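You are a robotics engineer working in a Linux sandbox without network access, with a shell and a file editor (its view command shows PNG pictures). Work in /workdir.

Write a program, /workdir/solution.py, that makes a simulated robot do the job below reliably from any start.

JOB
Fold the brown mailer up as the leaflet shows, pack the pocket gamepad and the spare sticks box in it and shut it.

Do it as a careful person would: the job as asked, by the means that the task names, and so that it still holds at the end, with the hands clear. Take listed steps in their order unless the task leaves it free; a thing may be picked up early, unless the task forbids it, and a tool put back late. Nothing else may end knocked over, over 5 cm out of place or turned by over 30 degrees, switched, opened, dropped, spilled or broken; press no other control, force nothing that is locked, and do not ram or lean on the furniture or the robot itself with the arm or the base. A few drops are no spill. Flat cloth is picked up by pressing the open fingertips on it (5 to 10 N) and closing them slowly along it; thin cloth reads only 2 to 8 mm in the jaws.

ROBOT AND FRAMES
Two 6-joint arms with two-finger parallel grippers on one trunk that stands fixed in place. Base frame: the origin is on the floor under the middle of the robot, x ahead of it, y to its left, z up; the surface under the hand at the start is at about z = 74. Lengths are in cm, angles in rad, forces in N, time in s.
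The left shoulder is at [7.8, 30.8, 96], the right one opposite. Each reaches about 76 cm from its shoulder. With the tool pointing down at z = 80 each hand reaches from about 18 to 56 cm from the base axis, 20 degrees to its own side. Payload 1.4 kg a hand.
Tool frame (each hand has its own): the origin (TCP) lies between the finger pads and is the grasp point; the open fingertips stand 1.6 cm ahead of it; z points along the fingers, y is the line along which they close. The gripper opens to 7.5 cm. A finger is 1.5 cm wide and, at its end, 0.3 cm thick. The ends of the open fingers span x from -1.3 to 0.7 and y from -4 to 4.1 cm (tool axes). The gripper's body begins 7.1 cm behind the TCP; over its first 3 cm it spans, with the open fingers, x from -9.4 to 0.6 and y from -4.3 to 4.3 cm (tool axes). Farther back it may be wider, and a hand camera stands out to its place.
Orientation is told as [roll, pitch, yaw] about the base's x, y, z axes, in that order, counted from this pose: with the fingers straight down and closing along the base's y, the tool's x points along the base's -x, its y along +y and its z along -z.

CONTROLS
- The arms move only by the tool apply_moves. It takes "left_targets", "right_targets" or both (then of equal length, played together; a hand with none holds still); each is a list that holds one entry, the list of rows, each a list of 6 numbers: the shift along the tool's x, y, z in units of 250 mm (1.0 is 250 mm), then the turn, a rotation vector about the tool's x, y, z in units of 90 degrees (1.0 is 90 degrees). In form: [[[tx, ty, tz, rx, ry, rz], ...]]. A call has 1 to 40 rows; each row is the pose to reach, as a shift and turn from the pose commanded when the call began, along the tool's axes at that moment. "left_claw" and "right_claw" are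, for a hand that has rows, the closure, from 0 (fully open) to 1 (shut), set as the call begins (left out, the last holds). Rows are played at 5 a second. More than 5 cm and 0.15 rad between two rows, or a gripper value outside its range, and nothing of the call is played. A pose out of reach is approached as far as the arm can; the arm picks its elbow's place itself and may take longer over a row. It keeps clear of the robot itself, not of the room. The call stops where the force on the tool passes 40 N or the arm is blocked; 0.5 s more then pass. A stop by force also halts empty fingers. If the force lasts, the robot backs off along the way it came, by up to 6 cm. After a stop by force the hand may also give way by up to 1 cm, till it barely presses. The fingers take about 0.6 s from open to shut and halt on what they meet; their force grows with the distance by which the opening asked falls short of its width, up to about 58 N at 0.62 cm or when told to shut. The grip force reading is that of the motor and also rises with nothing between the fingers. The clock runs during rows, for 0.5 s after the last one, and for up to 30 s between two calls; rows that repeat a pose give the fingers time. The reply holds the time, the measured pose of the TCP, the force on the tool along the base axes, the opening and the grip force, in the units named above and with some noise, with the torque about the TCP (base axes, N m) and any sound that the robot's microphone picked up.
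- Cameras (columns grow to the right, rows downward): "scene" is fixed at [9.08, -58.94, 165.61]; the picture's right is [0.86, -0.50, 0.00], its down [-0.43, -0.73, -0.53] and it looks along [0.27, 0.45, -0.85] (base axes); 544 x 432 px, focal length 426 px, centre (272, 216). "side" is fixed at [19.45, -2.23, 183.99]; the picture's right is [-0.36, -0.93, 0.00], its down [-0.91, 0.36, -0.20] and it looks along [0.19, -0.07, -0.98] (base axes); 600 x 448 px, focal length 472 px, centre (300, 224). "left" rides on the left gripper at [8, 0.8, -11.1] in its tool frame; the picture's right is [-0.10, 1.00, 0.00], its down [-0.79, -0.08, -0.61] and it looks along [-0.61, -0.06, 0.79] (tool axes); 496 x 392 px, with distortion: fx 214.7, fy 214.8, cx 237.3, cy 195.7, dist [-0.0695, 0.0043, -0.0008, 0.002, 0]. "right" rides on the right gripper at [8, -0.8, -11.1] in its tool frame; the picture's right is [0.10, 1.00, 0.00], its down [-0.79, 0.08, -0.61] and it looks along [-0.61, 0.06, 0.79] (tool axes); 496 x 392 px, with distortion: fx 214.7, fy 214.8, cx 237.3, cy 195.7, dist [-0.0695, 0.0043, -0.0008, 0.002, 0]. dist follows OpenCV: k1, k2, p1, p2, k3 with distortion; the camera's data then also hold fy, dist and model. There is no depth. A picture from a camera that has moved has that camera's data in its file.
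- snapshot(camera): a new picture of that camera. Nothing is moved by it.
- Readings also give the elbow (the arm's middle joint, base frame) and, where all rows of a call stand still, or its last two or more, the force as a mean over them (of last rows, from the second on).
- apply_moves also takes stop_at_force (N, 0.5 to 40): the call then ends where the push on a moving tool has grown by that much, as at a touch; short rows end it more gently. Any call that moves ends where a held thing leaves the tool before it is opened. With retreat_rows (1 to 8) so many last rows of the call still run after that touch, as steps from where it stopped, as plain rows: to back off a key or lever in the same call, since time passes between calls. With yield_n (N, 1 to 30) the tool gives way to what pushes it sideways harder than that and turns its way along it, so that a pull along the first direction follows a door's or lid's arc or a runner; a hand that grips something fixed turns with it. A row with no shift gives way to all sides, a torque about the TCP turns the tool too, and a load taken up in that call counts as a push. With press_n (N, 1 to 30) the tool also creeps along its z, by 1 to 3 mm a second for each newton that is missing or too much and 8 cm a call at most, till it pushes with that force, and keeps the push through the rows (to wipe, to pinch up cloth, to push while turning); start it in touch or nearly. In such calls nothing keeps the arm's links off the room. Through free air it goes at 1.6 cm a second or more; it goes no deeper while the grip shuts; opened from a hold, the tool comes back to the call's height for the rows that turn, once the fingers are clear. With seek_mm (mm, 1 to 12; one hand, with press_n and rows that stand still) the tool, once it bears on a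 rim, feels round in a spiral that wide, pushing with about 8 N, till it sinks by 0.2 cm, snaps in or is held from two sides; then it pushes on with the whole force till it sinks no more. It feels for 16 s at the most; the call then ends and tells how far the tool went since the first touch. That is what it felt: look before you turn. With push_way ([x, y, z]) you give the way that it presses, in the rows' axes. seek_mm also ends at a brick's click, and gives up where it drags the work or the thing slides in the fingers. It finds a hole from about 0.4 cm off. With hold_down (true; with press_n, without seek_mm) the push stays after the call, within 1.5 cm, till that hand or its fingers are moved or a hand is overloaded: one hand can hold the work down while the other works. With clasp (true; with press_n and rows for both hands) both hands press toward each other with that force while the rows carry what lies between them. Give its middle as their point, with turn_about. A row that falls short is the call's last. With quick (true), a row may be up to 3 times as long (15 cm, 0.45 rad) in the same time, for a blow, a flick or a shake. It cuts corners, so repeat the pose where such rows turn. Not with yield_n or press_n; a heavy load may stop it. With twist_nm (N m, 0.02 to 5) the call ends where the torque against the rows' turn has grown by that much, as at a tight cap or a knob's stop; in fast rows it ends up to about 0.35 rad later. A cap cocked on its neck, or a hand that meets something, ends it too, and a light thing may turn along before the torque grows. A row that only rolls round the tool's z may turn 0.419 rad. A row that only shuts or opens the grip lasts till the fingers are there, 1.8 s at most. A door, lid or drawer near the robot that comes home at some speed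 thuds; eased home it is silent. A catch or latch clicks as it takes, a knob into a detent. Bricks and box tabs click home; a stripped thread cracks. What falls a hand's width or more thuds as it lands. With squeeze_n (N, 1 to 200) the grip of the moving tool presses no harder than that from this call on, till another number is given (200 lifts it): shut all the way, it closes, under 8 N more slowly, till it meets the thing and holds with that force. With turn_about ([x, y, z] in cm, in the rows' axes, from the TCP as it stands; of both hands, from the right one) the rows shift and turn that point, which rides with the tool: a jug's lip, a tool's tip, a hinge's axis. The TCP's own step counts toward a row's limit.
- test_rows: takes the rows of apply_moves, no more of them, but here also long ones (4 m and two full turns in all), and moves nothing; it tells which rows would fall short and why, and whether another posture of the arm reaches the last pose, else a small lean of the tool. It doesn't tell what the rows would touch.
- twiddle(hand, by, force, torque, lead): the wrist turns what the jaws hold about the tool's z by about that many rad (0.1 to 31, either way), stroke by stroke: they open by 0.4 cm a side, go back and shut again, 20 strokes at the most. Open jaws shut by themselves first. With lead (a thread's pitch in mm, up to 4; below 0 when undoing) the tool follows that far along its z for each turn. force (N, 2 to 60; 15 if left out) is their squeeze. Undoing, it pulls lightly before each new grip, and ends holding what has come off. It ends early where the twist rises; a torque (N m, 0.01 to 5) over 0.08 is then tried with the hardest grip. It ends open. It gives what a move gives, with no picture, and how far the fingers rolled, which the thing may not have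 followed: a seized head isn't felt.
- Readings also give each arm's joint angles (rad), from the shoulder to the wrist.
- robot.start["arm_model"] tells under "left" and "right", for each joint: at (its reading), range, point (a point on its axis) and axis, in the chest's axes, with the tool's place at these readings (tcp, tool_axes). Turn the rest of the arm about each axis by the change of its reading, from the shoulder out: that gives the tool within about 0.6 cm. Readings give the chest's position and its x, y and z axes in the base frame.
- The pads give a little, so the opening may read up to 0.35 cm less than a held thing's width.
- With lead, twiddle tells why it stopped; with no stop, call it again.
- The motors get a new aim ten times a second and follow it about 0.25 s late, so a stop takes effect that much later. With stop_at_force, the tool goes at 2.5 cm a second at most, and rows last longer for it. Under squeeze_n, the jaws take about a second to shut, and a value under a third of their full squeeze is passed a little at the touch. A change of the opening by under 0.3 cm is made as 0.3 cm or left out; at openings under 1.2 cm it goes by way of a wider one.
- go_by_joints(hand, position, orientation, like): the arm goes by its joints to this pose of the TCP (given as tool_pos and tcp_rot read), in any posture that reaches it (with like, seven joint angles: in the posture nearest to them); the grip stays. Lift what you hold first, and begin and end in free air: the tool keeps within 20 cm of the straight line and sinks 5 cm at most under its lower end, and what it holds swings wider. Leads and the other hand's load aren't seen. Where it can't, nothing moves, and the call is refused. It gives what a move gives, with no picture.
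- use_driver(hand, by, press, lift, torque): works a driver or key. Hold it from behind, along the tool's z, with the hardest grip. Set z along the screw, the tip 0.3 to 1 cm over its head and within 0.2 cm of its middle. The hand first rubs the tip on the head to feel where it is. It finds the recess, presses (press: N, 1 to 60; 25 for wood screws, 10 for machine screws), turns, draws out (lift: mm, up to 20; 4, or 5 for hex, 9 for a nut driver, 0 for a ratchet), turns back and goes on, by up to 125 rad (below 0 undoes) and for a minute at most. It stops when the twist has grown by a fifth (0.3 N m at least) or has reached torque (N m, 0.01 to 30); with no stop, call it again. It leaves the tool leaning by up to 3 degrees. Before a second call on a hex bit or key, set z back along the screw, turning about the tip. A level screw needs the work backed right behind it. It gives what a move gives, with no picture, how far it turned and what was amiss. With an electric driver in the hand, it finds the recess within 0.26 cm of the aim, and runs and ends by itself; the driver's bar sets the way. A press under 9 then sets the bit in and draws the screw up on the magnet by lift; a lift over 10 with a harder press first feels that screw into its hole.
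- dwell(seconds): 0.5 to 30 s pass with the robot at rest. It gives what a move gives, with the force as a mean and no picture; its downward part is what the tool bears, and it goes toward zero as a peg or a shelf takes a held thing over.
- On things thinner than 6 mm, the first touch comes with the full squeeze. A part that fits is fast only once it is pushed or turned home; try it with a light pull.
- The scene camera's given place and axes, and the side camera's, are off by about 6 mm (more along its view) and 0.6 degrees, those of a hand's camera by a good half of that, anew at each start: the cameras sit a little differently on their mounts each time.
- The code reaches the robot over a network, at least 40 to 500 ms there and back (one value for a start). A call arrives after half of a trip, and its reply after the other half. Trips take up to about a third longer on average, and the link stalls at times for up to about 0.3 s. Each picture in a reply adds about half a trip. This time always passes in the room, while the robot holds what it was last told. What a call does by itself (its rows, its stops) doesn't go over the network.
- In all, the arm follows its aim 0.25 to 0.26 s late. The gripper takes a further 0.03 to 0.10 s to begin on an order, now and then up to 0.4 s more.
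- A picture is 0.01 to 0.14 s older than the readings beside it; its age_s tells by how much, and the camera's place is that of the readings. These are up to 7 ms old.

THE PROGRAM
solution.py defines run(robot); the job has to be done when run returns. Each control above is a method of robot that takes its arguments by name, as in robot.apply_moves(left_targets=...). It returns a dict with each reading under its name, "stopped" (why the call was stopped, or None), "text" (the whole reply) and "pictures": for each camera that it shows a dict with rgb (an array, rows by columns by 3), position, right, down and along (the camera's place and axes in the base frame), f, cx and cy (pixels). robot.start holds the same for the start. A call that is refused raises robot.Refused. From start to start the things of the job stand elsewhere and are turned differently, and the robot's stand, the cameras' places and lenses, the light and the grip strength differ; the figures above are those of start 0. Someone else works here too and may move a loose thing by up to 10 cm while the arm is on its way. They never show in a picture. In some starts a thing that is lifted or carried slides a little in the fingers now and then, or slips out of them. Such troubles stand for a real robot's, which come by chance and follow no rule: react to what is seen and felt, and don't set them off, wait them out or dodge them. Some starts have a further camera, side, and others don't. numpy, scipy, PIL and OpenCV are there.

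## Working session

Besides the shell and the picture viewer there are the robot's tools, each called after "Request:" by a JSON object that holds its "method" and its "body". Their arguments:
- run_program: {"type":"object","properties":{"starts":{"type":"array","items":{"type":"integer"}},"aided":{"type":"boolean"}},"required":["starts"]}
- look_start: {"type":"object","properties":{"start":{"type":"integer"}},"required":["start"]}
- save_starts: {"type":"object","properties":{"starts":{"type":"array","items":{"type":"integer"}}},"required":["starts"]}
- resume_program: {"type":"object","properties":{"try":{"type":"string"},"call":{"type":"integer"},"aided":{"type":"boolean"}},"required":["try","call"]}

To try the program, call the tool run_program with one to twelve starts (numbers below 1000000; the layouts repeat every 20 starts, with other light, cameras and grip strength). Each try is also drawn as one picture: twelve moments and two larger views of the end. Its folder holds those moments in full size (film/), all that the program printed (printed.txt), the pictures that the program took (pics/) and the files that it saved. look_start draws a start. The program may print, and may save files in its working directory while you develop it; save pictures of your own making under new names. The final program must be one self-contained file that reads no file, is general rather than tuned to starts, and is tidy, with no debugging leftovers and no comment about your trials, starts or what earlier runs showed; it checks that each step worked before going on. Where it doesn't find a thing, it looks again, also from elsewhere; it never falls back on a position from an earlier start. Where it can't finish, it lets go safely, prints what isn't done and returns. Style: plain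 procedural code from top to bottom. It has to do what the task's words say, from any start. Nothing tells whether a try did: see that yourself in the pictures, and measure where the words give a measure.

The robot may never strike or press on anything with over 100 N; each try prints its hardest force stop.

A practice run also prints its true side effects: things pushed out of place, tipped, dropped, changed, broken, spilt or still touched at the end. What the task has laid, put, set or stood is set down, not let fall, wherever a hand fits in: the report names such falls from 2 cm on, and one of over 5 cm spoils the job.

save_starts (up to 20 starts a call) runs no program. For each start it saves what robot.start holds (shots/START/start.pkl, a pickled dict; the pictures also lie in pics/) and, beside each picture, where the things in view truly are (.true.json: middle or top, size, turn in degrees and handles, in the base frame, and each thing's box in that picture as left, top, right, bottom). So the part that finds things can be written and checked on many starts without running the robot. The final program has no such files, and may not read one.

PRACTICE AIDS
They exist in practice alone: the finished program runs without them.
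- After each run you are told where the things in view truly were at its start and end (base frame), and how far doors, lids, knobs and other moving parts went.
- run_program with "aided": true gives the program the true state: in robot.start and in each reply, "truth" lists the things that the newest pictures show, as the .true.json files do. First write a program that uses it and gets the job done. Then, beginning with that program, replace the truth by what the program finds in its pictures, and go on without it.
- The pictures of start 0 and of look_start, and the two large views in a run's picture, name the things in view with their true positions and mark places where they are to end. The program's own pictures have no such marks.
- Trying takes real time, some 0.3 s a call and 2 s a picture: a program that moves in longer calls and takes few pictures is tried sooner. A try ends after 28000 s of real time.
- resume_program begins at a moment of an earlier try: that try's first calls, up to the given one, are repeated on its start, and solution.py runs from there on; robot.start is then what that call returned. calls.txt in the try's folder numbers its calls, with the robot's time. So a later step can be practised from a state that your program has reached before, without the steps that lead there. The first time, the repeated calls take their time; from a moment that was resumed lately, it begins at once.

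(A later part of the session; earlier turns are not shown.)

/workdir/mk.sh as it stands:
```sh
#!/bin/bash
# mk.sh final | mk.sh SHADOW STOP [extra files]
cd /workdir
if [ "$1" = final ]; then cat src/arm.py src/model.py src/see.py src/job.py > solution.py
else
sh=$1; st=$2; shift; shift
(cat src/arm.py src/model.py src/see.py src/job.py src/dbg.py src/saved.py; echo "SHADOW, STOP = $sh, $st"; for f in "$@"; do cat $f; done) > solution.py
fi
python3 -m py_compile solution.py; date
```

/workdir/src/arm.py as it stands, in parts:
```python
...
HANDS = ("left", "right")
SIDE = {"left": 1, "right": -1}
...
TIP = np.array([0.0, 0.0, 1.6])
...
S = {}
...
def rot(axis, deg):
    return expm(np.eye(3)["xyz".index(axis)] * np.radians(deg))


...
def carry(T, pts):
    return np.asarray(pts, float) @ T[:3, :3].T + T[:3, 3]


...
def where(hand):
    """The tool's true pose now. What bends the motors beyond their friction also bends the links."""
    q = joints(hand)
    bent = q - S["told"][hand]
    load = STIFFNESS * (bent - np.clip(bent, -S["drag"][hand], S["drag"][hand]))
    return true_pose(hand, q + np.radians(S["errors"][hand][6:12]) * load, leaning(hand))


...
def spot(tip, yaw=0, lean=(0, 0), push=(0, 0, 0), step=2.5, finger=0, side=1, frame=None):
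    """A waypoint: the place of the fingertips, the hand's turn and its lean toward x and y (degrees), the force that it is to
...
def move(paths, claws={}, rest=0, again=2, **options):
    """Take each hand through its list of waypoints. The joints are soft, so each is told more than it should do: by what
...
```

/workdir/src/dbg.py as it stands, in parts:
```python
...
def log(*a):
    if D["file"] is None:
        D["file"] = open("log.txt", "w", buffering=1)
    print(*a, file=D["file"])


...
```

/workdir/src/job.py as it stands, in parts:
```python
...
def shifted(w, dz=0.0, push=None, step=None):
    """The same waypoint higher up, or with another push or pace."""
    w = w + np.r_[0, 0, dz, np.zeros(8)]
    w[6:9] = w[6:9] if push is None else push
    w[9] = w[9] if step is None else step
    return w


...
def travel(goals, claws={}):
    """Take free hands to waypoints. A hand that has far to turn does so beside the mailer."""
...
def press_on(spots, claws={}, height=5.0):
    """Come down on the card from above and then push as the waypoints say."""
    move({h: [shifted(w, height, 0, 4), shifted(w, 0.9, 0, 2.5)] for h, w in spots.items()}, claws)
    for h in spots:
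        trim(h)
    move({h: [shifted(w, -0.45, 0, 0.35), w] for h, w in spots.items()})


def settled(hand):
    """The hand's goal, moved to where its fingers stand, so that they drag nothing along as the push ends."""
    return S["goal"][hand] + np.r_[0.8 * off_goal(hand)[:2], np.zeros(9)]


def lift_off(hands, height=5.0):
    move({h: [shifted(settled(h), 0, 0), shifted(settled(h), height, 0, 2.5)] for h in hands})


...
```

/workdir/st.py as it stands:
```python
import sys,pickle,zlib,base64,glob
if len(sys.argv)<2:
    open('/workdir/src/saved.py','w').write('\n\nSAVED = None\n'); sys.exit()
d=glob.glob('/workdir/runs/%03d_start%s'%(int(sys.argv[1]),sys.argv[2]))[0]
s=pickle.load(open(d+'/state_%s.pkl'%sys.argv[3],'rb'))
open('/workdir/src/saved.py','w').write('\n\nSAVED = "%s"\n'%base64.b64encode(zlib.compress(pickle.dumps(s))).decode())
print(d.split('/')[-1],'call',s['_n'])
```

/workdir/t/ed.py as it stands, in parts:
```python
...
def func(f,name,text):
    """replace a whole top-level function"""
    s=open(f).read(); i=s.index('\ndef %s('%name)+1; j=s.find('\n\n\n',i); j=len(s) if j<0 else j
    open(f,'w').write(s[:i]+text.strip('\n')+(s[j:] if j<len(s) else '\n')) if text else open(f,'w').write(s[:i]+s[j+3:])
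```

```bash
cd /workdir; for d in runs/059_start*; do echo == $d; grep -E "PLACES|slide:9[0-9][0-9]<|slide:8[0-9][0-9]<|STAGE [36] " $d/log.txt | grep -vE "travel|lift_off" | sed -E 's/ (GAM|STI)\([^)]*\)//g; s/ w0.00//g; s/<bring_to:[0-9]+//; s/<do_job:[0-9]+//' | cut -c1-200; done | head -150
```

```text
== runs/059_start0
  PLACES (31.0,-5.0,0.0) (36.5,-5.0,0.0)
== runs/059_start1
  PLACES (31.0,-2.4,0.0) (36.5,-2.4,0.0)
STAGE 3 slide the mailer within reach call 74
78 91 slide:889 BOX(32.5,-2.3,-11.0,0.0) err(5.7,0.3,-14.2)  | l(-8.0,8.9,0.4) off(1.8,-0.7,0.1) F(6,-1,9) r(0.1,-14.3,0.3) off(-0.7,-0.1,-0.0) F(4,-0,10) 
79 93 slide:889   | l(1.8,12.2,0.4) off(1.6,-0.7,0.1) F(5,-1,9) r(1.9,-12.6,0.3) off(-0.7,-0.4,-0.0) F(-6,-2,10) 
80 95 slide:889   | l(1.8,12.3,0.4) off(1.4,-0.7,0.1) F(6,-2,9) r(1.7,-12.4,0.2) off(-0.7,-0.3,-0.1) F(-5,-4,11) 
81 96 slide:894   | l(2.1,12.5,0.3) off(0.1,0.0,0.0) F(-5,2,12) r(1.9,-12.3,0.3) off(-0.1,0.2,0.0) F(2,3,7) 
90 112 slide:889 BOX(31.6,-2.2,-5.0,0.0) err(0.7,-0.1,-5.0)  | l(-0.3,12.1,0.4) off(1.1,-0.4,0.1) F(5,-1,8) r(2.4,-12.7,0.3) off(-0.5,-0.3,-0.0) F(-5,-0,8) 
91 114 slide:889   | l(1.7,12.4,0.4) off(0.9,-0.4,0.1) F(5,-2,8) r(2.0,-12.3,0.3) off(-0.5,-0.2,0.0) F(-4,-3,9) 
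92 116 slide:889   | l(1.8,12.4,0.5) off(0.9,-0.4,0.2) F(6,-1,8) r(2.0,-12.3,0.3) off(-0.4,-0.1,-0.0) F(-5,-4,7) 
93 117 slide:894   | l(1.8,12.6,0.3) off(-0.1,0.1,0.0) F(-4,1,10) r(2.1,-12.2,0.3) off(0.1,0.3,0.0) F(2,3,6) 
102 133 slide:889 BOX(31.3,-2.2,-3.0,0.0) err(0.3,-0.0,-1.6)  | l(1.4,12.5,0.4) off(0.9,0.1,0.1) F(6,-1,8) r(2.8,-12.6,0.3) off(0.4,-0.1,-0.0) F(-5,-1,9) 
103 134 slide:894   | l(2.1,12.8,0.3) off(0.2,0.3,0.0) F(-1,-0,10) r(1.9,-12.4,0.2) off(-0.1,0.1,-0.1) F(-0,3,8) 
STAGE 6 slide the mailer within reach call 135
139 207 slide:889 BOX(35.0,-2.5,-2.0,0.0) err(-4.8,-0.3,-4.4)  | l(5.9,13.8,0.3) off(-0.9,0.1,0.0) F(-8,-0,11) r(8.5,-11.5,0.2) off(-1.2,-0.4,-0.1) F(-6,-1,8) 
140 209 slide:889 BOX(35.3,-2.4,-2.0,0.0) err(0.3,-0.1,1.7)  | l(2.2,12.8,0.3) off(-0.6,0.1,0.0) F(-8,0,10) r(2.1,-12.7,0.2) off(-0.9,-0.3,-0.1) F(-5,-1,8) 
141 211 slide:889  back=41 | l(2.1,12.6,0.4) off(-0.5,0.1,0.1) F(-5,0,9) r(2.1,-12.6,0.3) off(-0.6,-0.2,-0.0) F(-5,-1,5) 
142 212 slide:894   | l(1.9,12.4,0.4) off(-0.1,-0.1,0.1) F(6,-2,7) r(1.7,-12.5,0.3) off(-0.3,0.0,0.0) F(5,2,3) 
151 227 slide:889 BOX(35.9,-2.4,-1.0,0.0) err(-0.4,-0.0,-0.5)  | l(2.4,12.8,0.3) off(-0.3,0.2,0.0) F(-5,-0,10) r(2.7,-12.6,0.3) off(-0.7,-0.2,-0.0) F(-6,-0,7) 
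152 228 slide:894   | l(1.9,12.4,0.3) off(-0.1,-0.1,0.0) F(6,-2,12) r(1.8,-12.4,0.3) off(-0.2,0.1,0.0) F(2,0,6) 
== runs/059_start10
  PLACES (31.0,5.0,0.0) (36.5,5.0,0.0)
STAGE 3 slide the mailer within reach call 74
78 87 slide:889 BOX(32.2,7.3,2.0,0.0) err(1.9,9.6,5.0)  | l(-0.3,1.4,0.4) off(0.6,0.8,0.1) F(-2,5,10) r(-2.4,-23.2,0.4) off(1.6,1.1,0.1) F(2,6,8) 
79 89 slide:889 BOX(31.9,7.0,2.0,0.0) err(0.1,-1.2,0.0)  | l(1.8,11.9,0.4) off(0.3,0.3,0.1) F(4,2,5) r(1.7,-12.6,0.5) off(1.1,0.9,0.2) F(5,3,8) 
80 90 slide:894   | l(2.2,12.3,0.4) off(0.2,-0.2,0.1) F(-2,-2,7) r(2.2,-12.2,0.4) off(0.2,0.3,0.1) F(-3,-1,11) 
89 106 slide:889 BOX(31.5,5.9,1.0,0.0) err(0.5,1.1,1.0)  | l(1.8,11.5,0.4) off(0.4,1.0,0.1) F(-2,4,11) r(1.5,-13.7,0.4) off(1.0,0.9,0.1) F(3,6,9) 
90 107 slide:889   | l(2.0,12.8,0.4) off(0.3,1.0,0.1) F(3,4,8) r(1.8,-12.4,0.5) off(0.8,0.8,0.2) F(4,3,8) 
91 108 slide:894   | l(2.0,12.9,0.3) off(0.0,0.4,0.0) F(-4,-0,13) r(1.9,-12.3,0.3) off(-0.1,0.2,0.0) F(-4,-1,10) 
STAGE 6 slide the mailer within reach call 125
129 182 slide:889 BOX(34.9,5.4,2.0,0.0) err(-3.8,1.1,0.2) back=39 | l(7.1,11.4,0.3) off(-0.7,0.7,0.0) F(-6,1,8) r(6.0,-14.2,0.3) off(-0.8,0.1,0.0) F(-6,-1,10) 
130 184 slide:889   | l(2.6,13.0,0.3) off(-0.4,0.7,0.0) F(-7,0,8) r(1.8,-12.6,0.3) off(-0.8,0.1,-0.0) F(-6,0,10) 
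131 185 slide:889 BOX(35.3,5.3,2.0,0.0) err(0.6,-0.1,-1.7)  | l(2.5,12.9,0.3) off(-0.2,0.6,0.0) F(-6,1,9) r(1.9,-12.7,0.3) off(-0.6,-0.0,-0.0) F(-7,-1,9) 
132 186 slide:894   | l(2.4,13.0,0.4) off(0.4,0.5,0.1) F(5,-1,7) r(1.9,-12.4,0.4) off(-0.1,0.1,0.1) F(6,2,7) 
141 202 slide:889 BOX(35.9,5.1,1.0,0.0) err(-0.5,0.3,0.7)  | l(2.9,12.3,0.4) off(-0.6,0.3,0.1) F(-6,1,9) r(2.5,-13.0,0.3) off(-0.2,-0.0,0.0) F(-6,2,9) 
142 202 slide:894   | l(2.3,12.6,0.4) off(0.3,0.1,0.1) F(4,-1,8) r(2.0,-12.4,0.4) off(0.0,0.1,0.1) F(6,2,12) 
== runs/059_start12
  PLACES (31.0,-2.5,0.0) (36.5,-2.5,0.0)
== runs/059_start13
  PLACES (31.0,0.6,0.0) (36.5,0.6,0.0)
STAGE 3 slide the mailer within reach call 54
58 64 slide:889 BOX(33.1,1.7,-1.0,0.0) err(7.7,3.1,-3.0)  | l(-7.7,8.4,0.4) off(0.8,0.7,0.1) F(5,-1,6) r(-5.2,-16.1,0.5) off(1.5,1.0,0.2) F(5,2,8) 
59 66 slide:889 BOX(32.7,1.6,0.0,0.0) err(-0.5,-0.6,1.7)  | l(1.3,12.6,0.4) off(0.2,0.5,0.1) F(5,0,7) r(1.5,-12.2,0.5) off(1.1,0.8,0.2) F(6,1,10) 
60 68 slide:889   | l(2.0,12.8,0.3) off(0.3,0.5,0.0) F(4,1,8) r(2.0,-11.9,0.5) off(1.2,0.8,0.2) F(7,1,9) 
61 69 slide:894   | l(1.9,13.0,0.3) off(-0.1,0.4,-0.0) F(-3,-1,10) r(2.0,-12.0,0.4) off(-0.1,0.5,0.1) F(-5,0,13) 
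70 85 slide:889 BOX(31.2,1.0,1.0,0.0) err(1.4,0.5,-0.9)  | l(0.3,11.8,0.4) off(-0.1,0.3,0.1) F(5,-0,4) r(0.9,-13.2,0.5) off(0.5,0.2,0.2) F(5,2,8) 
71 87 slide:889   | l(2.4,12.8,0.3) off(-0.1,0.4,0.0) F(-6,0,7) r(2.1,-12.5,0.5) off(0.5,0.2,0.2) F(5,1,9) 
72 89 slide:889   | l(2.3,12.5,0.3) off(-0.2,0.3,0.0) F(-4,2,7) r(2.0,-12.4,0.5) off(0.4,0.3,0.2) F(4,3,10) 
73 90 slide:894   | l(2.4,12.4,0.4) off(0.4,-0.1,0.1) F(4,-3,5) r(2.2,-12.4,0.4) off(0.2,0.1,0.1) F(-3,0,8) 
STAGE 6 slide the mailer within reach call 104
108 165 slide:889 BOX(35.3,1.1,2.0,0.0) err(-5.1,0.6,2.5)  | l(7.5,11.6,0.3) off(-1.7,0.8,0.0) F(-6,1,9) r(6.8,-14.0,0.4) off(-0.4,0.2,0.1) F(-5,0,8) 
109 167 slide:889 BOX(35.6,0.9,2.0,0.0) err(-0.2,-0.0,0.4)  | l(2.3,12.7,0.3) off(-1.3,0.6,-0.0) F(-6,1,10) r(2.4,-12.9,0.4) off(-0.1,0.0,0.1) F(-6,1,8) 
110 169 slide:889   | l(1.9,12.9,0.3) off(-1.3,0.6,-0.0) F(-6,-0,9) r(2.2,-12.7,0.4) off(-0.0,-0.0,0.1) F(-3,2,9) 
111 170 slide:894   | l(2.1,12.6,0.4) off(0.1,0.1,0.1) F(6,-1,6) r(2.1,-12.6,0.5) off(0.1,-0.1,0.2) F(4,0,12) 
120 186 slide:889 BOX(36.1,0.8,1.0,0.0) err(-0.6,0.0,1.3)  | l(2.5,12.9,0.3) off(-1.0,0.7,-0.0) F(-5,1,11) r(2.2,-12.6,0.4) off(-0.3,0.2,0.1) F(-6,1,10) 
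121 187 slide:894   | l(2.0,12.7,0.4) off(-0.0,0.2,0.1) F(5,-2,6) r(1.9,-12.4,0.4) off(-0.1,0.1,0.1) F(4,0,10) 
== runs/059_start15
  PLACES (27.0,-2.4,0.0) (36.5,-2.4,0.0)
== runs/059_start16
  PLACES (31.0,3.6,0.0) (36.5,3.6,0.0)
STAGE 3 slide the mailer within reach call 58
62 59 slide:889 BOX(33.3,5.2,-6.0,0.0) err(8.8,6.2,-13.5)  | l(-9.1,1.8,0.3) off(1.1,-0.0,0.0) F(6,1,7) r(-1.5,-21.4,0.3) off(0.5,0.6,-0.0) F(3,4,11) 
63 61 slide:889   | l(1.4,12.0,0.4) off(0.8,-0.2,0.1) F(4,-1,7) r(1.7,-12.1,0.3) off(0.3,0.7,-0.0) F(5,4,8) 
64 62 slide:889 BOX(33.0,5.1,-5.0,0.0) err(-1.3,-1.2,3.4)  | l(1.5,12.1,0.3) off(0.6,-0.2,0.0) F(6,1,8) r(2.0,-12.2,0.3) off(0.4,0.5,-0.0) F(3,4,11) 
65 63 slide:894   | l(1.9,12.3,0.3) off(-0.1,-0.2,-0.0) F(-0,-2,11) r(2.1,-12.1,0.2) off(0.1,0.4,-0.1) F(-3,1,12) 
74 78 slide:889 BOX(31.5,3.9,-2.0,0.0) err(1.5,1.3,-3.4)  | l(-0.7,10.9,0.4) off(0.3,0.0,0.1) F(4,0,6) r(1.2,-14.0,0.3) off(-0.1,0.1,-0.0) F(3,4,8) 
75 79 slide:894   | l(1.8,12.6,0.2) off(-0.2,0.1,-0.1) F(-2,-1,12) r(2.0,-12.4,0.2) off(-0.0,0.1,-0.1) F(-4,-2,6) 
STAGE 6 slide the mailer within reach call 106
110 147 slide:889 BOX(35.2,3.9,0.0,0.0) err(-4.1,0.5,0.0)  | l(7.0,11.9,0.3) off(-0.4,0.2,0.0) F(-5,0,6) r(6.4,-13.6,0.2) off(-1.0,-0.3,-0.1) F(-5,0,8) 
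111 149 slide:889 BOX(35.6,3.8,0.0,0.0) err(0.1,-0.1,-0.5)  | l(2.7,12.6,0.3) off(0.0,0.2,0.0) F(-5,1,6) r(2.4,-12.9,0.2) off(-0.5,-0.3,-0.1) F(-6,-1,9) 
112 150 slide:894  back=39 | l(2.3,12.5,0.3) off(0.3,-0.0,0.0) F(3,-0,10) r(2.0,-12.7,0.3) off(-0.0,-0.2,-0.0) F(1,-1,7) 
== runs/059_start18
  PLACES (31.0,0.6,0.0) (36.5,0.6,0.0)
STAGE 3 slide the mailer within reach call 94
98 113 slide:889 BOX(29.8,1.2,-13.0,0.0) err(-1.3,0.1,-22.3)  | l(-2.9,12.3,0.4) off(0.1,-0.1,0.1) F(4,-2,6) r(8.7,-9.9,0.4) off(-3.1,0.1,0.1) F(-7,-0,10) 
99 115 slide:889 BOX(30.0,1.1,-11.0,0.0) err(-0.0,-0.1,4.1)  | l(1.4,12.2,0.3) off(-0.1,-0.1,0.0) F(5,2,7) r(2.0,-12.9,0.4) off(-2.5,-0.1,0.1) F(-6,-1,11) 
100 117 slide:889   | l(1.8,12.3,0.3) off(-0.1,-0.1,0.0) F(3,1,7) r(1.4,-12.8,0.3) off(-2.5,-0.1,0.0) F(-7,-1,11) 
101 118 slide:894   | l(1.6,12.4,0.3) off(-0.4,-0.1,0.0) F(-2,1,11) r(1.5,-12.7,0.4) off(-0.6,-0.1,0.1) F(3,-2,9) 
110 133 slide:889 BOX(30.1,0.9,-6.0,0.0) err(-0.2,0.2,-5.4)  | l(0.7,12.4,0.4) off(0.1,-0.0,0.1) F(6,-1,8) r(2.2,-13.3,0.4) off(-3.5,-0.5,0.1) F(-8,-1,13) 
111 135 slide:889   | l(1.9,12.5,0.3) off(0.1,-0.0,0.0) F(2,0,7) r(1.0,-13.2,0.3) off(-3.5,-0.5,0.0) F(-8,-1,14) 
112 137 slide:889   | l(2.0,12.5,0.4) off(0.1,-0.1,0.1) F(3,-1,9) r(1.1,-13.1,0.4) off(-3.4,-0.5,0.1) F(-8,0,12) 
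113 138 slide:894   | l(1.9,12.6,0.3) off(-0.1,0.1,0.0) F(-1,1,9) r(1.2,-13.0,0.4) off(-0.8,-0.5,0.1) F(1,-2,10) 
122 154 slide:889 BOX(30.4,0.7,-4.0,0.0) err(-0.2,0.2,-2.3)  | l(1.7,12.5,0.4) off(0.2,0.1,0.1) F(7,1,7) r(2.0,-13.2,0.4) off(-2.3,-0.5,0.1) F(-8,-1,10) 
123 156 slide:889   | l(2.1,12.5,0.4) off(0.4,-0.0,0.1) F(5,-1,7) r(1.0,-13.2,0.3) off(-2.3,-0.6,0.0) F(-6,-0,12) 
124 158 slide:889   | l(1.9,12.6,0.4) off(0.3,-0.1,0.1) F(5,-0,9) r(1.2,-13.1,0.3) off(-2.2,-0.6,0.0) F(-7,0,11) 
125 158 slide:894   | l(2.0,12.7,0.3) off(0.0,0.2,-0.0) F(-3,2,8) r(1.2,-12.8,0.4) off(-0.8,-0.3,0.1) F(4,1,7) 
134 174 slide:889   | l(1.7,12.5,0.3) off(-0.0,-0.1,0.0) F(4,-1,8) r(0.9,-13.1,0.4) off(-2.5,-0.5,0.1) F(-7,-1,11) 
135 176 slide:889   | l(2.0,12.8,0.3) off(0.1,0.1,0.0) F(3,-2,8) r(1.1,-13.0,0.4) off(-2.5,-0.5,0.1) F(-7,-2,12) 
136 177 slide:889   | l(1.8,12.5,0.4) off(0.0,-0.1,0.1) F(3,-0,7) r(1.0,-13.1,0.4) off(-2.5,-0.5,0.1) F(-6,-0,9) 
137 178 slide:894   | l(1.9,12.7,0.3) off(-0.1,0.2,-0.0) F(-4,3,10) r(1.3,-12.8,0.5) off(-0.8,-0.2,0.2) F(2,-0,8) 
146 194 slide:889   | l(1.9,12.5,0.4) off(0.1,-0.0,0.1) F(5,-0,8) r(1.5,-12.9,0.4) off(-1.9,-0.3,0.1) F(-7,-0,10) 
147 195 slide:889   | l(2.0,12.6,0.4) off(0.2,-0.1,0.1) F(3,-2,8) r(1.2,-12.8,0.3) off(-1.9,-0.4,0.0) F(-7,-0,10) 
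148 197 slide:889   | l(1.9,12.6,0.4) off(0.1,-0.0,0.1) F(4,-3,9) r(1.2,-12.7,0.4) off(-1.9,-0.4,0.1) F(-8,-1,13) 
149 198 slide:894   | l(1.8,12.6,0.3) off(-0.2,0.1,0.0) F(-2,3,9) r(1.2,-12.5,0.4) off(-0.8,0.1,0.1) F(5,0,5) 
158 213 slide:889   | l(1.8,12.2,0.4) off(0.0,-0.4,0.1) F(4,-2,6) r(1.2,-12.6,0.4) off(-2.0,-0.1,0.1) F(-6,0,9) 
159 215 slide:889   | l(2.0,12.5,0.4) off(0.1,-0.2,0.1) F(3,-3,7) r(1.2,-12.5,0.3) off(-2.0,-0.1,0.0) F(-7,-0,9) 
160 217 slide:889 BOX(30.6,0.7,-2.0,0.0) err(-0.1,-0.1,-1.3)  | l(1.8,12.2,0.4) off(-0.0,-0.4,0.1) F(5,-2,6) r(1.5,-12.5,0.4) off(-1.7,-0.1,0.1) F(-7,-2,10) 
161 218 slide:894   | l(1.9,12.3,0.4) off(-0.1,-0.2,0.1) F(-1,1,4) r(1.2,-12.2,0.4) off(-0.8,0.3,0.1) F(1,-1,6) 
STAGE 6 slide the mailer within reach call 206
210 316 slide:889 BOX(34.8,1.3,1.0,0.0) err(-4.0,1.3,0.6) back=33 | l(6.3,11.1,0.2) off(-1.6,0.8,-0.1) F(-9,2,10) r(5.2,-14.6,0.4) off(-2.0,-0.0,0.1) F(-5,1,10) 
211 318 slide:889 BOX(35.2,1.1,1.0,0.0) err(-0.1,0.2,0.5)  | l(2.7,12.1,0.3) off(-1.0,0.4,0.0) F(-5,2,9) r(1.6,-13.5,0.4) off(-1.5,-0.2,0.1) F(-6,2,12) 
212 320 slide:889   | l(2.1,12.5,0.3) off(-1.0,0.4,-0.0) F(-6,1,10) r(1.0,-13.2,0.4) off(-1.5,-0.3,0.1) F(-6,2,13) 
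213 321 slide:894   | l(2.2,12.1,0.4) off(0.2,-0.4,0.1) F(4,-1,10) r(1.1,-13.1,0.4) off(-0.9,-0.7,0.1) F(5,-0,8) 
222 336 slide:889 BOX(35.5,1.0,1.0,0.0) err(-0.2,0.1,0.4)  | l(2.2,12.8,0.3) off(-1.4,0.9,-0.0) F(-6,3,10) r(1.6,-12.7,0.3) off(-1.3,0.3,0.0) F(-8,0,13) 
223 338 slide:889 BOX(35.8,0.9,1.0,0.0) err(-0.3,0.2,0.2)  | l(2.4,12.6,0.3) off(-0.9,0.6,-0.0) F(-6,1,9) r(1.8,-12.9,0.4) off(-1.0,0.2,0.1) F(-4,2,10) 
224 340 slide:889   | l(1.9,12.8,0.3) off(-0.9,0.6,-0.0) F(-6,1,11) r(1.5,-12.6,0.4) off(-1.0,0.1,0.1) F(-6,1,10) 
225 341 slide:894   | l(2.1,12.6,0.3) off(0.1,0.1,0.0) F(2,0,9) r(1.5,-12.4,0.4) off(-0.5,0.1,0.1) F(4,-1,8) 
== runs/059_start2
  PLACES (29.0,3.6,0.0) (36.5,3.6,0.0)
== runs/059_start4
  PLACES (31.0,3.6,0.0) (36.5,3.6,0.0)
STAGE 3 slide the mailer within reach call 58
62 57 slide:889 BOX(32.6,4.5,-2.0,0.0) err(3.9,3.7,-3.2)  | l(-2.5,8.3,0.4) off(1.8,0.6,0.1) F(5,1,8) r(-1.3,-16.7,0.4) off(0.7,0.6,0.1) F(3,4,8) 
63 59 slide:889 BOX(32.2,4.4,-2.0,0.0) err(0.0,-0.4,-0.0)  | l(1.5,12.5,0.4) off(1.2,0.4,0.1) F(6,-0,9) r(1.6,-12.5,0.4) off(0.4,0.4,0.1) F(4,2,9) 
64 61 slide:889   | l(2.1,12.6,0.4) off(1.2,0.3,0.1) F(4,0,10) r(1.8,-12.2,0.4) off(0.2,0.5,0.1) F(5,2,10) 
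65 62 slide:894   | l(2.1,12.9,0.3) off(0.1,0.4,0.0) F(-4,-1,13) r(2.1,-12.2,0.4) off(0.1,0.3,0.1) F(-2,0,6) 
74 77 slide:889 BOX(31.4,3.7,-1.0,0.0) err(0.8,0.8,-1.2)  | l(1.0,11.8,0.4) off(0.7,0.2,0.1) F(5,1,8) r(1.4,-13.2,0.4) off(0.1,0.2,0.1) F(3,5,8) 
75 77 slide:894   | l(2.1,12.8,0.4) off(0.1,0.3,0.1) F(-3,-2,13) r(1.9,-12.4,0.4) off(-0.1,0.1,0.1) F(-3,-1,6) 
STAGE 6 slide the mailer within reach call 107
111 147 slide:889 BOX(35.3,3.8,1.0,0.0) err(-3.9,0.8,-0.2)  | l(5.8,11.8,0.3) off(-1.4,0.4,0.0) F(-6,1,9) r(6.3,-13.6,0.3) off(-0.6,-0.0,0.0) F(-5,0,8) 
112 149 slide:889 BOX(35.7,3.7,1.0,0.0) err(-0.1,0.1,0.1)  | l(2.3,12.5,0.3) off(-0.9,0.2,0.0) F(-7,1,10) r(2.5,-12.9,0.3) off(-0.2,-0.2,0.0) F(-5,1,9) 
113 150 slide:894   | l(1.9,12.5,0.4) off(-0.1,0.0,0.1) F(5,-1,6) r(2.0,-12.5,0.3) off(0.0,-0.0,0.0) F(1,-0,13) 
== runs/059_start7
  PLACES (27.0,0.6,0.0) (36.5,0.6,0.0)
== runs/059_start9
  PLACES (31.0,-2.4,0.0) (36.5,-2.4,0.0)
STAGE 3 slide the mailer within reach call 54
58 60 slide:889 BOX(31.4,-2.7,8.0,0.0) err(1.5,0.2,14.8)  | l(4.2,12.0,0.3) off(-0.9,0.1,0.0) F(-5,1,8) r(-4.4,-11.3,0.4) off(0.2,0.3,0.1) F(5,1,6) 
59 62 slide:889   | l(1.9,12.3,0.3) off(-0.8,0.1,0.0) F(-5,1,9) r(1.9,-12.7,0.4) off(0.2,0.0,0.1) F(3,4,6) 
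60 64 slide:889   | l(1.9,12.5,0.3) off(-0.8,0.1,0.0) F(-6,0,9) r(1.8,-12.5,0.4) off(0.1,0.1,0.1) F(4,2,6) 
61 64 slide:894   | l(1.9,12.0,0.4) off(-0.1,-0.5,0.1) F(4,-2,8) r(2.0,-12.7,0.4) off(-0.0,-0.2,0.1) F(-3,-2,7) 
70 81 slide:889 BOX(31.0,-2.5,4.0,0.0) err(0.3,-0.2,3.6)  | l(2.5,13.0,0.3) off(-0.9,0.4,0.0) F(-5,-0,11) r(0.3,-12.4,0.4) off(0.3,-0.0,0.1) F(5,2,8) 
71 82 slide:889   | l(2.0,12.5,0.3) off(-0.8,0.4,-0.0) F(-6,2,11) r(2.0,-13.0,0.3) off(0.3,-0.1,0.0) F(4,2,8) 
72 84 slide:889   | l(2.0,12.6,0.3) off(-0.8,0.3,0.0) F(-6,2,10) r(2.0,-12.8,0.4) off(0.3,0.0,0.1) F(4,1,8) 
73 85 slide:894   | l(1.9,12.1,0.4) off(-0.1,-0.4,0.1) F(4,-2,7) r(2.0,-12.9,0.3) off(0.0,-0.4,0.0) F(-3,-3,10) 
82 101 slide:889   | l(2.0,12.8,0.3) off(-1.0,0.3,0.0) F(-6,2,10) r(1.6,-12.3,0.4) off(0.3,0.2,0.1) F(5,1,8) 
83 103 slide:889   | l(2.0,12.4,0.3) off(-0.9,0.2,0.0) F(-5,2,8) r(1.8,-12.8,0.4) off(0.4,0.1,0.1) F(5,3,10) 
84 105 slide:889   | l(1.8,12.5,0.3) off(-0.9,0.2,0.0) F(-5,2,9) r(1.6,-12.5,0.4) off(0.2,0.3,0.1) F(6,1,9) 
85 106 slide:894   | l(1.9,11.9,0.4) off(-0.1,-0.6,0.1) F(4,-2,5) r(1.9,-12.7,0.3) off(-0.1,-0.2,0.0) F(1,-1,11) 
94 121 slide:889   | l(2.1,12.7,0.3) off(-0.8,0.2,0.0) F(-6,-0,8) r(1.6,-12.3,0.3) off(0.3,0.3,0.0) F(5,1,7) 
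95 123 slide:889   | l(2.0,12.4,0.3) off(-0.7,0.2,0.0) F(-6,2,8) r(2.2,-12.8,0.4) off(0.5,0.1,0.1) F(5,4,8) 
96 125 slide:889   | l(1.9,12.6,0.3) off(-0.7,0.3,0.0) F(-6,2,8) r(1.9,-12.4,0.3) off(0.3,0.3,0.0) F(4,2,9) 
97 126 slide:894   | l(1.9,12.0,0.4) off(-0.1,-0.5,0.1) F(4,-4,6) r(2.2,-12.7,0.4) off(0.2,-0.1,0.1) F(-3,-3,9) 
STAGE 6 slide the mailer within reach call 142
146 218 slide:889 BOX(34.8,-2.6,1.0,0.0) err(-4.4,-0.6,-0.8)  | l(6.6,13.5,0.3) off(-1.6,0.3,-0.0) F(-6,0,9) r(6.8,-12.3,0.3) off(-1.3,-0.5,-0.0) F(-6,-1,10) 
147 220 slide:889 BOX(35.2,-2.6,0.0,0.0) err(-0.1,0.2,0.6)  | l(2.3,12.9,0.2) off(-1.1,0.3,-0.1) F(-5,-0,9) r(2.1,-13.0,0.2) off(-1.1,-0.6,-0.1) F(-7,1,9) 
148 222 slide:889   | l(1.9,12.8,0.2) off(-1.1,0.3,-0.1) F(-6,0,9) r(2.0,-13.0,0.3) off(-0.9,-0.5,0.0) F(-5,0,10) 
149 223 slide:894   | l(1.8,12.4,0.3) off(-0.2,-0.1,0.0) F(2,-0,8) r(1.8,-12.7,0.3) off(-0.2,-0.2,0.0) F(4,1,7) 
```

```bash
cd /workdir; grep -A14 "STAGE 6" runs/068_start3/log.txt | sed -E 's/ (GAM|STI)\([^)]*\)//g; s/ w0.00//g; s/<bring_to:[0-9]+//' | cut -c1-210; cat t/ed.py
```

```text
STAGE 6 bring the mailer within reach call 90
  TRY 1
91 136 travel:703<slide:899   | l(1.9,11.8,7.9) off(-0.2,-0.7,0.6) F(-3,2,-0) r(1.1,-12.4,7.4) off(-0.9,0.1,0.1) F(-3,-2,1) 
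92 137 press_on:708<slide:900   | l(2.0,11.8,1.6) off(0.0,-0.7,0.4) F(-1,2,1) r(0.8,-12.3,1.1) off(-1.2,0.3,-0.1) F(-1,-1,2) 
93 139 press_on:711<slide:900   | l(1.9,12.8,0.4) off(-0.1,0.3,0.1) F(-0,-1,14) r(1.3,-12.7,0.4) off(-0.7,-0.2,0.1) F(-3,-1,14) 
94 142 slide:911 BOX(38.6,-3.1,-5.0,0.0) err(-7.7,-1.9,2.2) back=30 backR=-3 | l(10.9,15.1,0.5) off(2.6,0.1,0.2) F(-4,0,5) r(12.9,-9.2,0.5) off(4.1,1.3,0.2) F(-4,-1,3) 
95 146 slide:911 BOX(33.7,-4.0,-7.0,0.0) err(7.7,1.3,10.3) back=32 | l(-2.9,11.5,0.4) off(-2.0,-0.8,0.1) F(6,-1,11) r(-5.0,-12.9,0.4) off(-2.2,0.2,0.1) F(7,3,10) 
96 148 slide:911 BOX(40.4,-3.3,-5.0,0.0) err(-4.5,-0.4,4.4)  | l(9.3,13.4,0.5) off(5.4,0.2,0.2) F(-3,0,2) r(10.0,-10.8,0.9) off(6.5,1.5,0.6) F(-3,-0,1) 
97 152 slide:911 BOX(30.5,-4.2,-6.0,0.0) err(13.5,1.6,8.3) back=34 | l(-8.5,11.7,0.4) off(-4.9,-0.7,0.1) F(6,-1,12) r(-10.7,-13.3,0.3) off(-5.5,-0.2,0.0) F(7,3,10) 
98 155 slide:911 BOX(40.3,-4.0,-3.0,33.0) err(-7.5,0.2,1.4) backR=-1 lid=-0 | l(15.1,14.1,1.1) off(8.4,0.4,0.8) F(-3,1,0) r(16.1,-10.1,1.7) off(9.3,1.7,1.4) F(-4,-1,0) 
99 156 slide:916  lid=1 | l(1.6,12.1,0.4) off(1.4,0.1,0.1) F(0,0,10) r(0.6,-12.2,0.5) off(1.1,0.2,0.2) F(0,0,8) 
100 158 lift_off:720<slide:917   | l(1.2,12.8,5.0) off(-0.2,0.6,-0.3) F(-1,-2,-2) r(0.2,-12.0,4.7) off(-0.2,0.2,-0.6) F(1,1,-2) 
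101 162 travel:703<look:768  frontR=1 | l(-8.3,22.0,15.3) off(-0.2,-0.3,0.3) F(3,0,-0) r(-9.3,-22.6,14.7) off(-0.7,0.1,-0.3) F(2,0,1) 
  LOOK [24, 25] share 0.63 box (43.7,-3.9,-4.0) err (3.42,0.10,-1.04) back=0/34 FIXBOX FIXback
  TRY 2
A,J,E,M,G='/workdir/src/arm.py','/workdir/src/job.py','/workdir/src/see.py','/workdir/src/model.py','/workdir/src/dbg.py'
def sub(f,a,b,n=1):
    s=open(f).read(); assert s.count(a)>=1,(f,a); assert n==0 or s.count(a)==n,(s.count(a),a); open(f,'w').write(s.replace(a,b))
def func(f,name,text):
    """replace a whole top-level function"""
    s=open(f).read(); i=s.index('\ndef %s('%name)+1; j=s.find('\n\n\n',i); j=len(s) if j<0 else j
    open(f,'w').write(s[:i]+text.strip('\n')+(s[j:] if j<len(s) else '\n')) if text else open(f,'w').write(s[:i]+s[j+3:])
```

```bash
cd /workdir; cat > t/e1.py <<'EOF'
exec(open('/workdir/t/ed.py').read())
func(J,'slide','''
def slide(target, force=7.0):
    """Press a finger on each side of the mailer and draw it to (x, y, yaw). A hand that falls short draws a little harder."""
    def on(hand, frame, push=(0, 0, 0)):
        w = spot((1.0, 12.5, 0.3), step=1.5, side=SIDE[hand], frame=frame)
        w[3:9] = np.r_[-60 * SIDE[hand], 0, 8 * SIDE[hand], push]
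        return w

    def way(hand, frame):
        step = (on(hand, frame + 0.1 * course) - on(hand, frame))[:2]
        return step / max(np.linalg.norm(step), 0.04)

    def tips():
        return np.array([carry(where(h), TIP)[:2] for h in HANDS])

    travel({h: shifted(on(h, S["box"]), 7) for h in HANDS}, {h: 1 for h in HANDS})
    press_on({h: on(h, S["box"], (0, 0, -force)) for h in HANDS})
    first, start = tips(), S["box"]
    pull = dict.fromkeys(HANDS, 0.43 * force)
    for _ in range(6):
        course = target - S["box"]
        frames = np.linspace(S["box"], target, 5)
        move({h: [on(h, f, np.r_[pull[h] * way(h, f), -force]) for f in frames] for h in HANDS}, rest=1)
        turn = np.degrees(np.angle(complex(*(tips()[0] - tips()[1])) / complex(*(first[0] - first[1]))))
        S["box"] = np.r_[tips().mean(0) + rot("z", turn)[:2, :2] @ (start[:2] - first.mean(0)), start[2] + turn]
        if np.all(np.abs(S["box"] - target) < [0.5, 0.9, 1.8]):
            break
        for h in HANDS:
            short = (on(h, target) - on(h, S["box"]))[:2] @ way(h, target)
            pull[h] = min(pull[h] + np.clip(0.35 * short, -0.6, 0.45), 0.75 * force)
    move({h: [shifted(settled(h), 0, (0, 0, -force))] for h in HANDS})
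    lift_off(HANDS)
''')
EOF
python3 t/e1.py; python3 st.py; ./mk.sh 1 6
cat > t/sl.sh <<'EOF'
#!/bin/bash
# sl.sh RUN : slide lines
for d in /workdir/runs/$1_start*; do echo == $d; awk '/^STAGE/{p=($2==3||$2==6)} p' $d/log.txt | grep -E "STAGE|slide:[0-9]+<(bring|repeat)|LOOK" | grep -vE "travel|lift_off|press_on" | sed -E 's/ (GAM|STI)\([^)]*\)//g; s/ w0.00//g; s/<bring_to:[0-9]+//; s/ [lr]\([^)]*\)//g; s/bring the mailer within reach//; s/ err\([^)]*\)//; s/ F\(([-0-9]+),[-0-9]+,([-0-9]+)\)/ F\1,\2/g; s/off\(([-0-9.]+),([-0-9.]+),[-0-9.]+\)/o\1,\2/g; s/slide://' | cut -c1-120; done
EOF
chmod +x t/sl.sh
```

```text
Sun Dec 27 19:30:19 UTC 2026
```

Request:
{"method": "run_program", "body": {"starts": [18,5,3], "aided": true}}

```text
start 18: the program ran to its end; ended at 236 s after 171 calls; force stops 0; side effects: none; picture: runs/069_start18/film.png
truly, at the start (base frame, cm): brown mailer middle [28.4, 1.3, 74.1], turned -125.0 degrees; pocket gamepad middle [43.6, 31.4, 74.8], turned -162.0 degrees; brown mailer inside top [28.8, 1.1, 74.3], turned -125.0 degrees; spare sticks box middle [47.0, -27.1, 75.0], turned -96.0 degrees; brown mailer right back ear middle [28.6, -13.5, 74.1], turned to 0.0 degrees (shut 90.0, open 0.0); brown mailer back wall middle [35.6, -3.7, 74.1], turned to -0.0 degrees (shut 90.0, open 0.0); brown mailer right outer wall middle [20.9, -9.3, 74.1], turned to -0.0 degrees (shut 90.0, open 0.0); brown mailer right lid wing middle [36.4, -17.8, 74.1], turned to 0.0 degrees (shut 90.0, open 0.0); brown mailer lid middle [42.7, -8.7, 74.1], turned to -0.0 degrees (shut 90.0, open 0.0); brown mailer right wall top middle [18.9, -12.1, 74.1], turned to 0.0 degrees (shut 90.0, open 0.0); brown mailer right inner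 wall middle [17.0, -15.0, 74.1], turned to 0.0 degrees (shut 90.0, open 0.0); brown mailer right front ear middle [14.4, -3.5, 74.1], turned to -0.0 degrees (shut 90.0, open 0.0); brown mailer front wall middle [21.3, 6.4, 74.1], turned to 0.0 degrees (shut 90.0, open 0.0); brown mailer left back ear middle [42.4, 6.1, 74.1], turned to 0.0 degrees (shut 90.0, open 0.0); brown mailer tuck flap middle [49.5, -13.5, 74.1], turned to -0.0 degrees (shut 90.0, open 0.0); brown mailer left lid wing middle [49.1, 0.3, 74.1], turned to 0.0 degrees (shut 90.0, open 0.0)
truly, at the end (base frame, cm): brown mailer middle [37.1, -0.5, 74.2], turned -90.0 degrees; pocket gamepad middle [44.8, 32.8, 74.8], turned -163.0 degrees; brown mailer inside top [37.5, -0.5, 74.3], turned -90.0 degrees; spare sticks box middle [48.9, -27.7, 75.0], turned -93.0 degrees; brown mailer right inner wall middle [37.0, -20.4, 74.2], turned to 0.0 degrees (shut 90.0, open 0.0); brown mailer left inner wall middle [37.2, 19.4, 74.2], turned to -0.1 degrees (shut 90.0, open 0.0); brown mailer right wall top middle [37.0, -17.0, 74.2], turned to 0.6 degrees (shut 90.0, open 0.0); brown mailer left wall top middle [37.2, 16.0, 74.2], turned to 0.6 degrees (shut 90.0, open 0.0); brown mailer right outer wall middle [37.0, -13.5, 74.1], turned to -0.0 degrees (shut 90.0, open 0.0); brown mailer left outer wall middle [37.2, 12.5, 74.1], turned to -0.0 degrees (shut 90.0, open 0.0); brown mailer right back ear middle [45.0, -12.5, 76.1], turned to 2.9 degrees (shut 90.0, open 0.0); brown mailer right front ear middle [28.4, -12.4, 74.2], turned to 1.1 degrees (shut 90.0, open 0.0); brown mailer left back ear middle [45.2, 11.5, 76.0], turned to 0.0 degrees (shut 90.0, open 0.0); brown mailer left front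 ear middle [28.5, 11.6, 74.2], turned to 0.1 degrees (shut 90.0, open 0.0); brown mailer right lid wing middle [51.9, -11.6, 81.5], turned to 1.2 degrees (shut 90.0, open 0.0); brown mailer left lid wing middle [52.1, 10.5, 81.5], turned to 0.0 degrees (shut 90.0, open 0.0)
truly, parts that move: brown mailer right back ear turns from 90 (shut) to 0 (open) degrees: 0 at the start, 0 to 18.7 on the way, 2.9 at the end; brown mailer back wall turns from 90 (shut) to 0 (open) degrees: -0 at the start, -0 to 92.3 on the way, 38.4 at the end; brown mailer right outer wall turns from 90 (shut) to 0 (open) degrees: -0 at the start, -0 to 2.1 on the way, -0 at the end; brown mailer right lid wing turns from 90 (shut) to 0 (open) degrees: 0 at the start, -0.4 to 2.1 on the way, 1.2 at the end; brown mailer lid turns from 90 (shut) to 0 (open) degrees: -0 at the start, -1.8 to 8.8 on the way, 0.8 at the end; brown mailer right wall top turns from 90 (shut) to 0 (open) degrees: 0 at the start, 0 to 0.6 on the way, 0.6 at the end; brown mailer right inner wall turns from 90 (shut) to 0 (open) degrees: 0 at the start, 0 to 0 on the way, 0 at the end; brown mailer right front ear turns from 90 (shut) to 0 (open) degrees: -0 at the start, -0 to 1.9 on the way, 1.1 at the end
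stage 3 bring the mailer within reach took 2
stage 4 lift the back wall took 2
The job isn't done: stop

start 5: the program ran to its end; ended at 322 s after 210 calls; force stops 0; side effects: none; picture: runs/069_start5/film.png
truly, at the start (base frame, cm): brown mailer middle [34.6, -3.9, 74.1], turned -81.0 degrees; pocket gamepad middle [52.9, 24.1, 74.8], turned 139.0 degrees; brown mailer inside top [35.0, -3.8, 74.3], turned -81.0 degrees; spare sticks box middle [51.3, -30.2, 75.0], turned -90.0 degrees; battery cell middle [51.3, -49.4, 74.9], turned -90.0 degrees; brown mailer left inner wall middle [31.7, 15.8, 74.1], turned to 0.0 degrees (shut 90.0, open 0.0); brown mailer right inner wall middle [37.6, -23.6, 74.1], turned to 0.0 degrees (shut 90.0, open 0.0); battery cell middle [55.3, -49.4, 74.9], turned -90.0 degrees; brown mailer left wall top middle [32.2, 12.4, 74.1], turned to 0.0 degrees (shut 90.0, open 0.0); brown mailer right wall top middle [37.1, -20.2, 74.1], turned to 0.0 degrees (shut 90.0, open 0.0); inner parts tray middle [56.5, -49.4, 74.4], turned -90.0 degrees; brown mailer right front ear middle [27.8, -17.0, 74.1], turned to -0.0 degrees (shut 90.0, open 0.0); lower shell middle [53.0, -67.0, 75.8], turned -90.0 degrees; speaker middle [58.7, -49.4, 74.9], turned -90.0 degrees; brown mailer right outer wall middle [36.6, -16.7, 74.1], turned to -0.0 degrees (shut 90.0, open 0.0); brown mailer left outer wall middle [32.7, 9.0, 74.1], turned to -0.0 degrees (shut 90.0, open 0.0)
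truly, at the end (base frame, cm): brown mailer middle [32.5, -5.7, 75.0], turned -88.0 degrees; pocket gamepad middle [52.9, 24.1, 74.8], turned 139.0 degrees; brown mailer inside top [32.9, -5.7, 75.1], turned -88.0 degrees; spare sticks box middle [51.3, -30.2, 75.0], turned -90.0 degrees; brown mailer right inner wall middle [33.2, -25.6, 75.1], turned to -0.0 degrees (shut 90.0, open 0.0); brown mailer left inner wall middle [31.8, 14.2, 75.1], turned to -0.0 degrees (shut 90.0, open 0.0); brown mailer left wall top middle [31.9, 10.8, 75.0], turned to 0.3 degrees (shut 90.0, open 0.0); brown mailer right wall top middle [33.1, -22.2, 75.0], turned to 0.4 degrees (shut 90.0, open 0.0); brown mailer left outer wall middle [32.1, 7.3, 75.0], turned to 0.0 degrees (shut 90.0, open 0.0); brown mailer right outer wall middle [33.0, -18.7, 75.0], turned to 0.0 degrees (shut 90.0, open 0.0); brown mailer right front ear middle [24.4, -18.0, 76.4], turned to 0.9 degrees (shut 90.0, open 0.0); brown mailer left front ear middle [23.5, 6.0, 76.4], turned to 0.0 degrees (shut 90.0, open 0.0); brown mailer left back ear middle [40.7, 6.6, 74.2], turned to 0.0 degrees (shut 90.0, open 0.0); brown mailer right back ear middle [41.5, -17.4, 74.2], turned to -0.2 degrees (shut 90.0, open 0.0); brown mailer left lid wing middle [49.5, 5.9, 74.2], turned to 0.0 degrees (shut 90.0, open 0.0); brown mailer right lid wing middle [50.3, -16.1, 74.2], turned to -0.1 degrees (shut 90.0, open 0.0)
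truly, parts that move: brown mailer left inner wall turns from 90 (shut) to 0 (open) degrees: 0 at the start, 0 to 0 on the way, -0 at the end; brown mailer right inner wall turns from 90 (shut) to 0 (open) degrees: 0 at the start, 0 to 0 on the way, -0 at the end; brown mailer left wall top turns from 90 (shut) to 0 (open) degrees: 0 at the start, 0 to 0.3 on the way, 0.3 at the end; brown mailer right wall top turns from 90 (shut) to 0 (open) degrees: 0 at the start, 0 to 0.5 on the way, 0.4 at the end; brown mailer right front ear turns from 90 (shut) to 0 (open) degrees: -0 at the start, -0 to 2.1 on the way, 0.9 at the end; brown mailer right outer wall turns from 90 (shut) to 0 (open) degrees: -0 at the start, -0.1 to 2.2 on the way, 0 at the end; brown mailer left outer wall turns from 90 (shut) to 0 (open) degrees: -0 at the start, -0 to 0.2 on the way, 0 at the end; brown mailer left front ear turns from 90 (shut) to 0 (open) degrees: -0 at the start, -0 to -0 on the way, 0 at the end
stage 3 bring the mailer within reach took 2
raise the lid: stopped in row 9 (right hand): the arm was blocked; the commanded pose is now the measured one; trying again
raise the lid: stopped in row 6 (right hand): the arm was blocked; the commanded pose is now the measured one; trying again
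raise the lid: stopped in row 9 (right hand): the arm was blocked; the commanded pose is now the measured one; trying again
raise the lid: stopped in row 9 (right hand): the arm was blocked; the commanded pose is now the measured one; trying again
stage 5 re-placed
raise the lid: stopped in row 6 (right hand): the arm was blocked; the commanded pose is now the measured one; trying again
The job isn't done: couldn't raise the lid

start 3: the program ran to its end; ended at 166 s after 110 calls; force stops 0; side effects: none; picture: runs/069_start3/film.png
truly, at the start (base frame, cm): brown mailer middle [32.8, -2.6, 74.1], turned -99.0 degrees; pocket gamepad middle [52.0, 27.9, 74.8], turned 0.0 degrees; brown mailer inside top [33.2, -2.6, 74.3], turned -99.0 degrees; spare sticks box middle [52.6, -31.2, 75.0], turned -73.0 degrees; brown mailer left outer wall middle [34.9, 10.3, 74.1], turned to -0.0 degrees (shut 90.0, open 0.0); brown mailer left wall top middle [35.5, 13.7, 74.1], turned to 0.0 degrees (shut 90.0, open 0.0); brown mailer left front ear middle [26.2, 10.7, 74.1], turned to -0.0 degrees (shut 90.0, open 0.0); brown mailer left inner wall middle [36.0, 17.1, 74.1], turned to 0.0 degrees (shut 90.0, open 0.0); brown mailer left back ear middle [43.3, 7.9, 74.1], turned to 0.0 degrees (shut 90.0, open 0.0); brown mailer front wall middle [24.1, -1.2, 74.1], turned to 0.0 degrees (shut 90.0, open 0.0); battery cell middle [51.3, -49.4, 74.9], turned -90.0 degrees; brown mailer back wall middle [41.5, -4.0, 74.1], turned to -0.0 degrees (shut 90.0, open 0.0); battery cell middle [55.3, -49.4, 74.9], turned -90.0 degrees; brown mailer left lid wing middle [51.8, 5.5, 74.1], turned to 0.0 degrees (shut 90.0, open 0.0); lower shell middle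 [53.0, -67.0, 75.8], turned -90.0 degrees; inner parts tray middle [56.5, -49.4, 74.4], turned -90.0 degrees
truly, at the end (base frame, cm): brown mailer middle [37.2, -3.4, 74.2], turned -92.0 degrees; pocket gamepad middle [52.0, 27.9, 74.8], turned 0.0 degrees; brown mailer inside top [37.6, -3.4, 74.3], turned -92.0 degrees; spare sticks box middle [52.6, -31.2, 75.0], turned -73.0 degrees; brown mailer right inner wall middle [36.6, -23.3, 74.2], turned to -0.0 degrees (shut 90.0, open 0.0); brown mailer left inner wall middle [37.8, 16.5, 74.2], turned to -0.1 degrees (shut 90.0, open 0.0); brown mailer right wall top middle [36.7, -19.9, 74.2], turned to 0.5 degrees (shut 90.0, open 0.0); brown mailer left wall top middle [37.7, 13.1, 74.2], turned to 0.3 degrees (shut 90.0, open 0.0); brown mailer right outer wall middle [36.8, -16.4, 74.1], turned to -0.0 degrees (shut 90.0, open 0.0); brown mailer left outer wall middle [37.6, 9.6, 74.1], turned to -0.0 degrees (shut 90.0, open 0.0); brown mailer right back ear middle [44.8, -15.6, 76.2], turned to 2.3 degrees (shut 90.0, open 0.0); brown mailer right front ear middle [28.2, -15.2, 74.2], turned to 0.9 degrees (shut 90.0, open 0.0); brown mailer left back ear middle [45.5, 8.4, 76.1], turned to 0.0 degrees (shut 90.0, open 0.0); brown mailer left front ear middle [28.9, 8.8, 74.2], turned to 0.7 degrees (shut 90.0, open 0.0); brown mailer right lid wing middle [51.6, -14.8, 81.8], turned to 1.3 degrees (shut 90.0, open 0.0); brown mailer left lid wing middle [52.2, 7.2, 81.7], turned to 0.0 degrees (shut 90.0, open 0.0)
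truly, parts that move: brown mailer left outer wall turns from 90 (shut) to 0 (open) degrees: -0 at the start, -0 to 1.2 on the way, -0 at the end; brown mailer left wall top turns from 90 (shut) to 0 (open) degrees: 0 at the start, 0 to 0.4 on the way, 0.3 at the end; brown mailer left front ear turns from 90 (shut) to 0 (open) degrees: -0 at the start, -0 to 0.7 on the way, 0.7 at the end; brown mailer left inner wall turns from 90 (shut) to 0 (open) degrees: 0 at the start, -0.1 to 0 on the way, -0.1 at the end; brown mailer left back ear turns from 90 (shut) to 0 (open) degrees: 0 at the start, 0 to 0 on the way, 0 at the end; brown mailer front wall turns from 90 (shut) to 0 (open) degrees: 0 at the start, 0 to 0.4 on the way, 0.3 at the end; brown mailer back wall turns from 90 (shut) to 0 (open) degrees: -0 at the start, -0 to 94.1 on the way, 39.8 at the end; brown mailer left lid wing turns from 90 (shut) to 0 (open) degrees: 0 at the start, 0 to 0 on the way, 0 at the end
lift the back wall: stopped in row 19 (right hand): the arm was blocked (hand on something outside); the commanded pose is now the measured one; trying again
The job isn't done: stop
```

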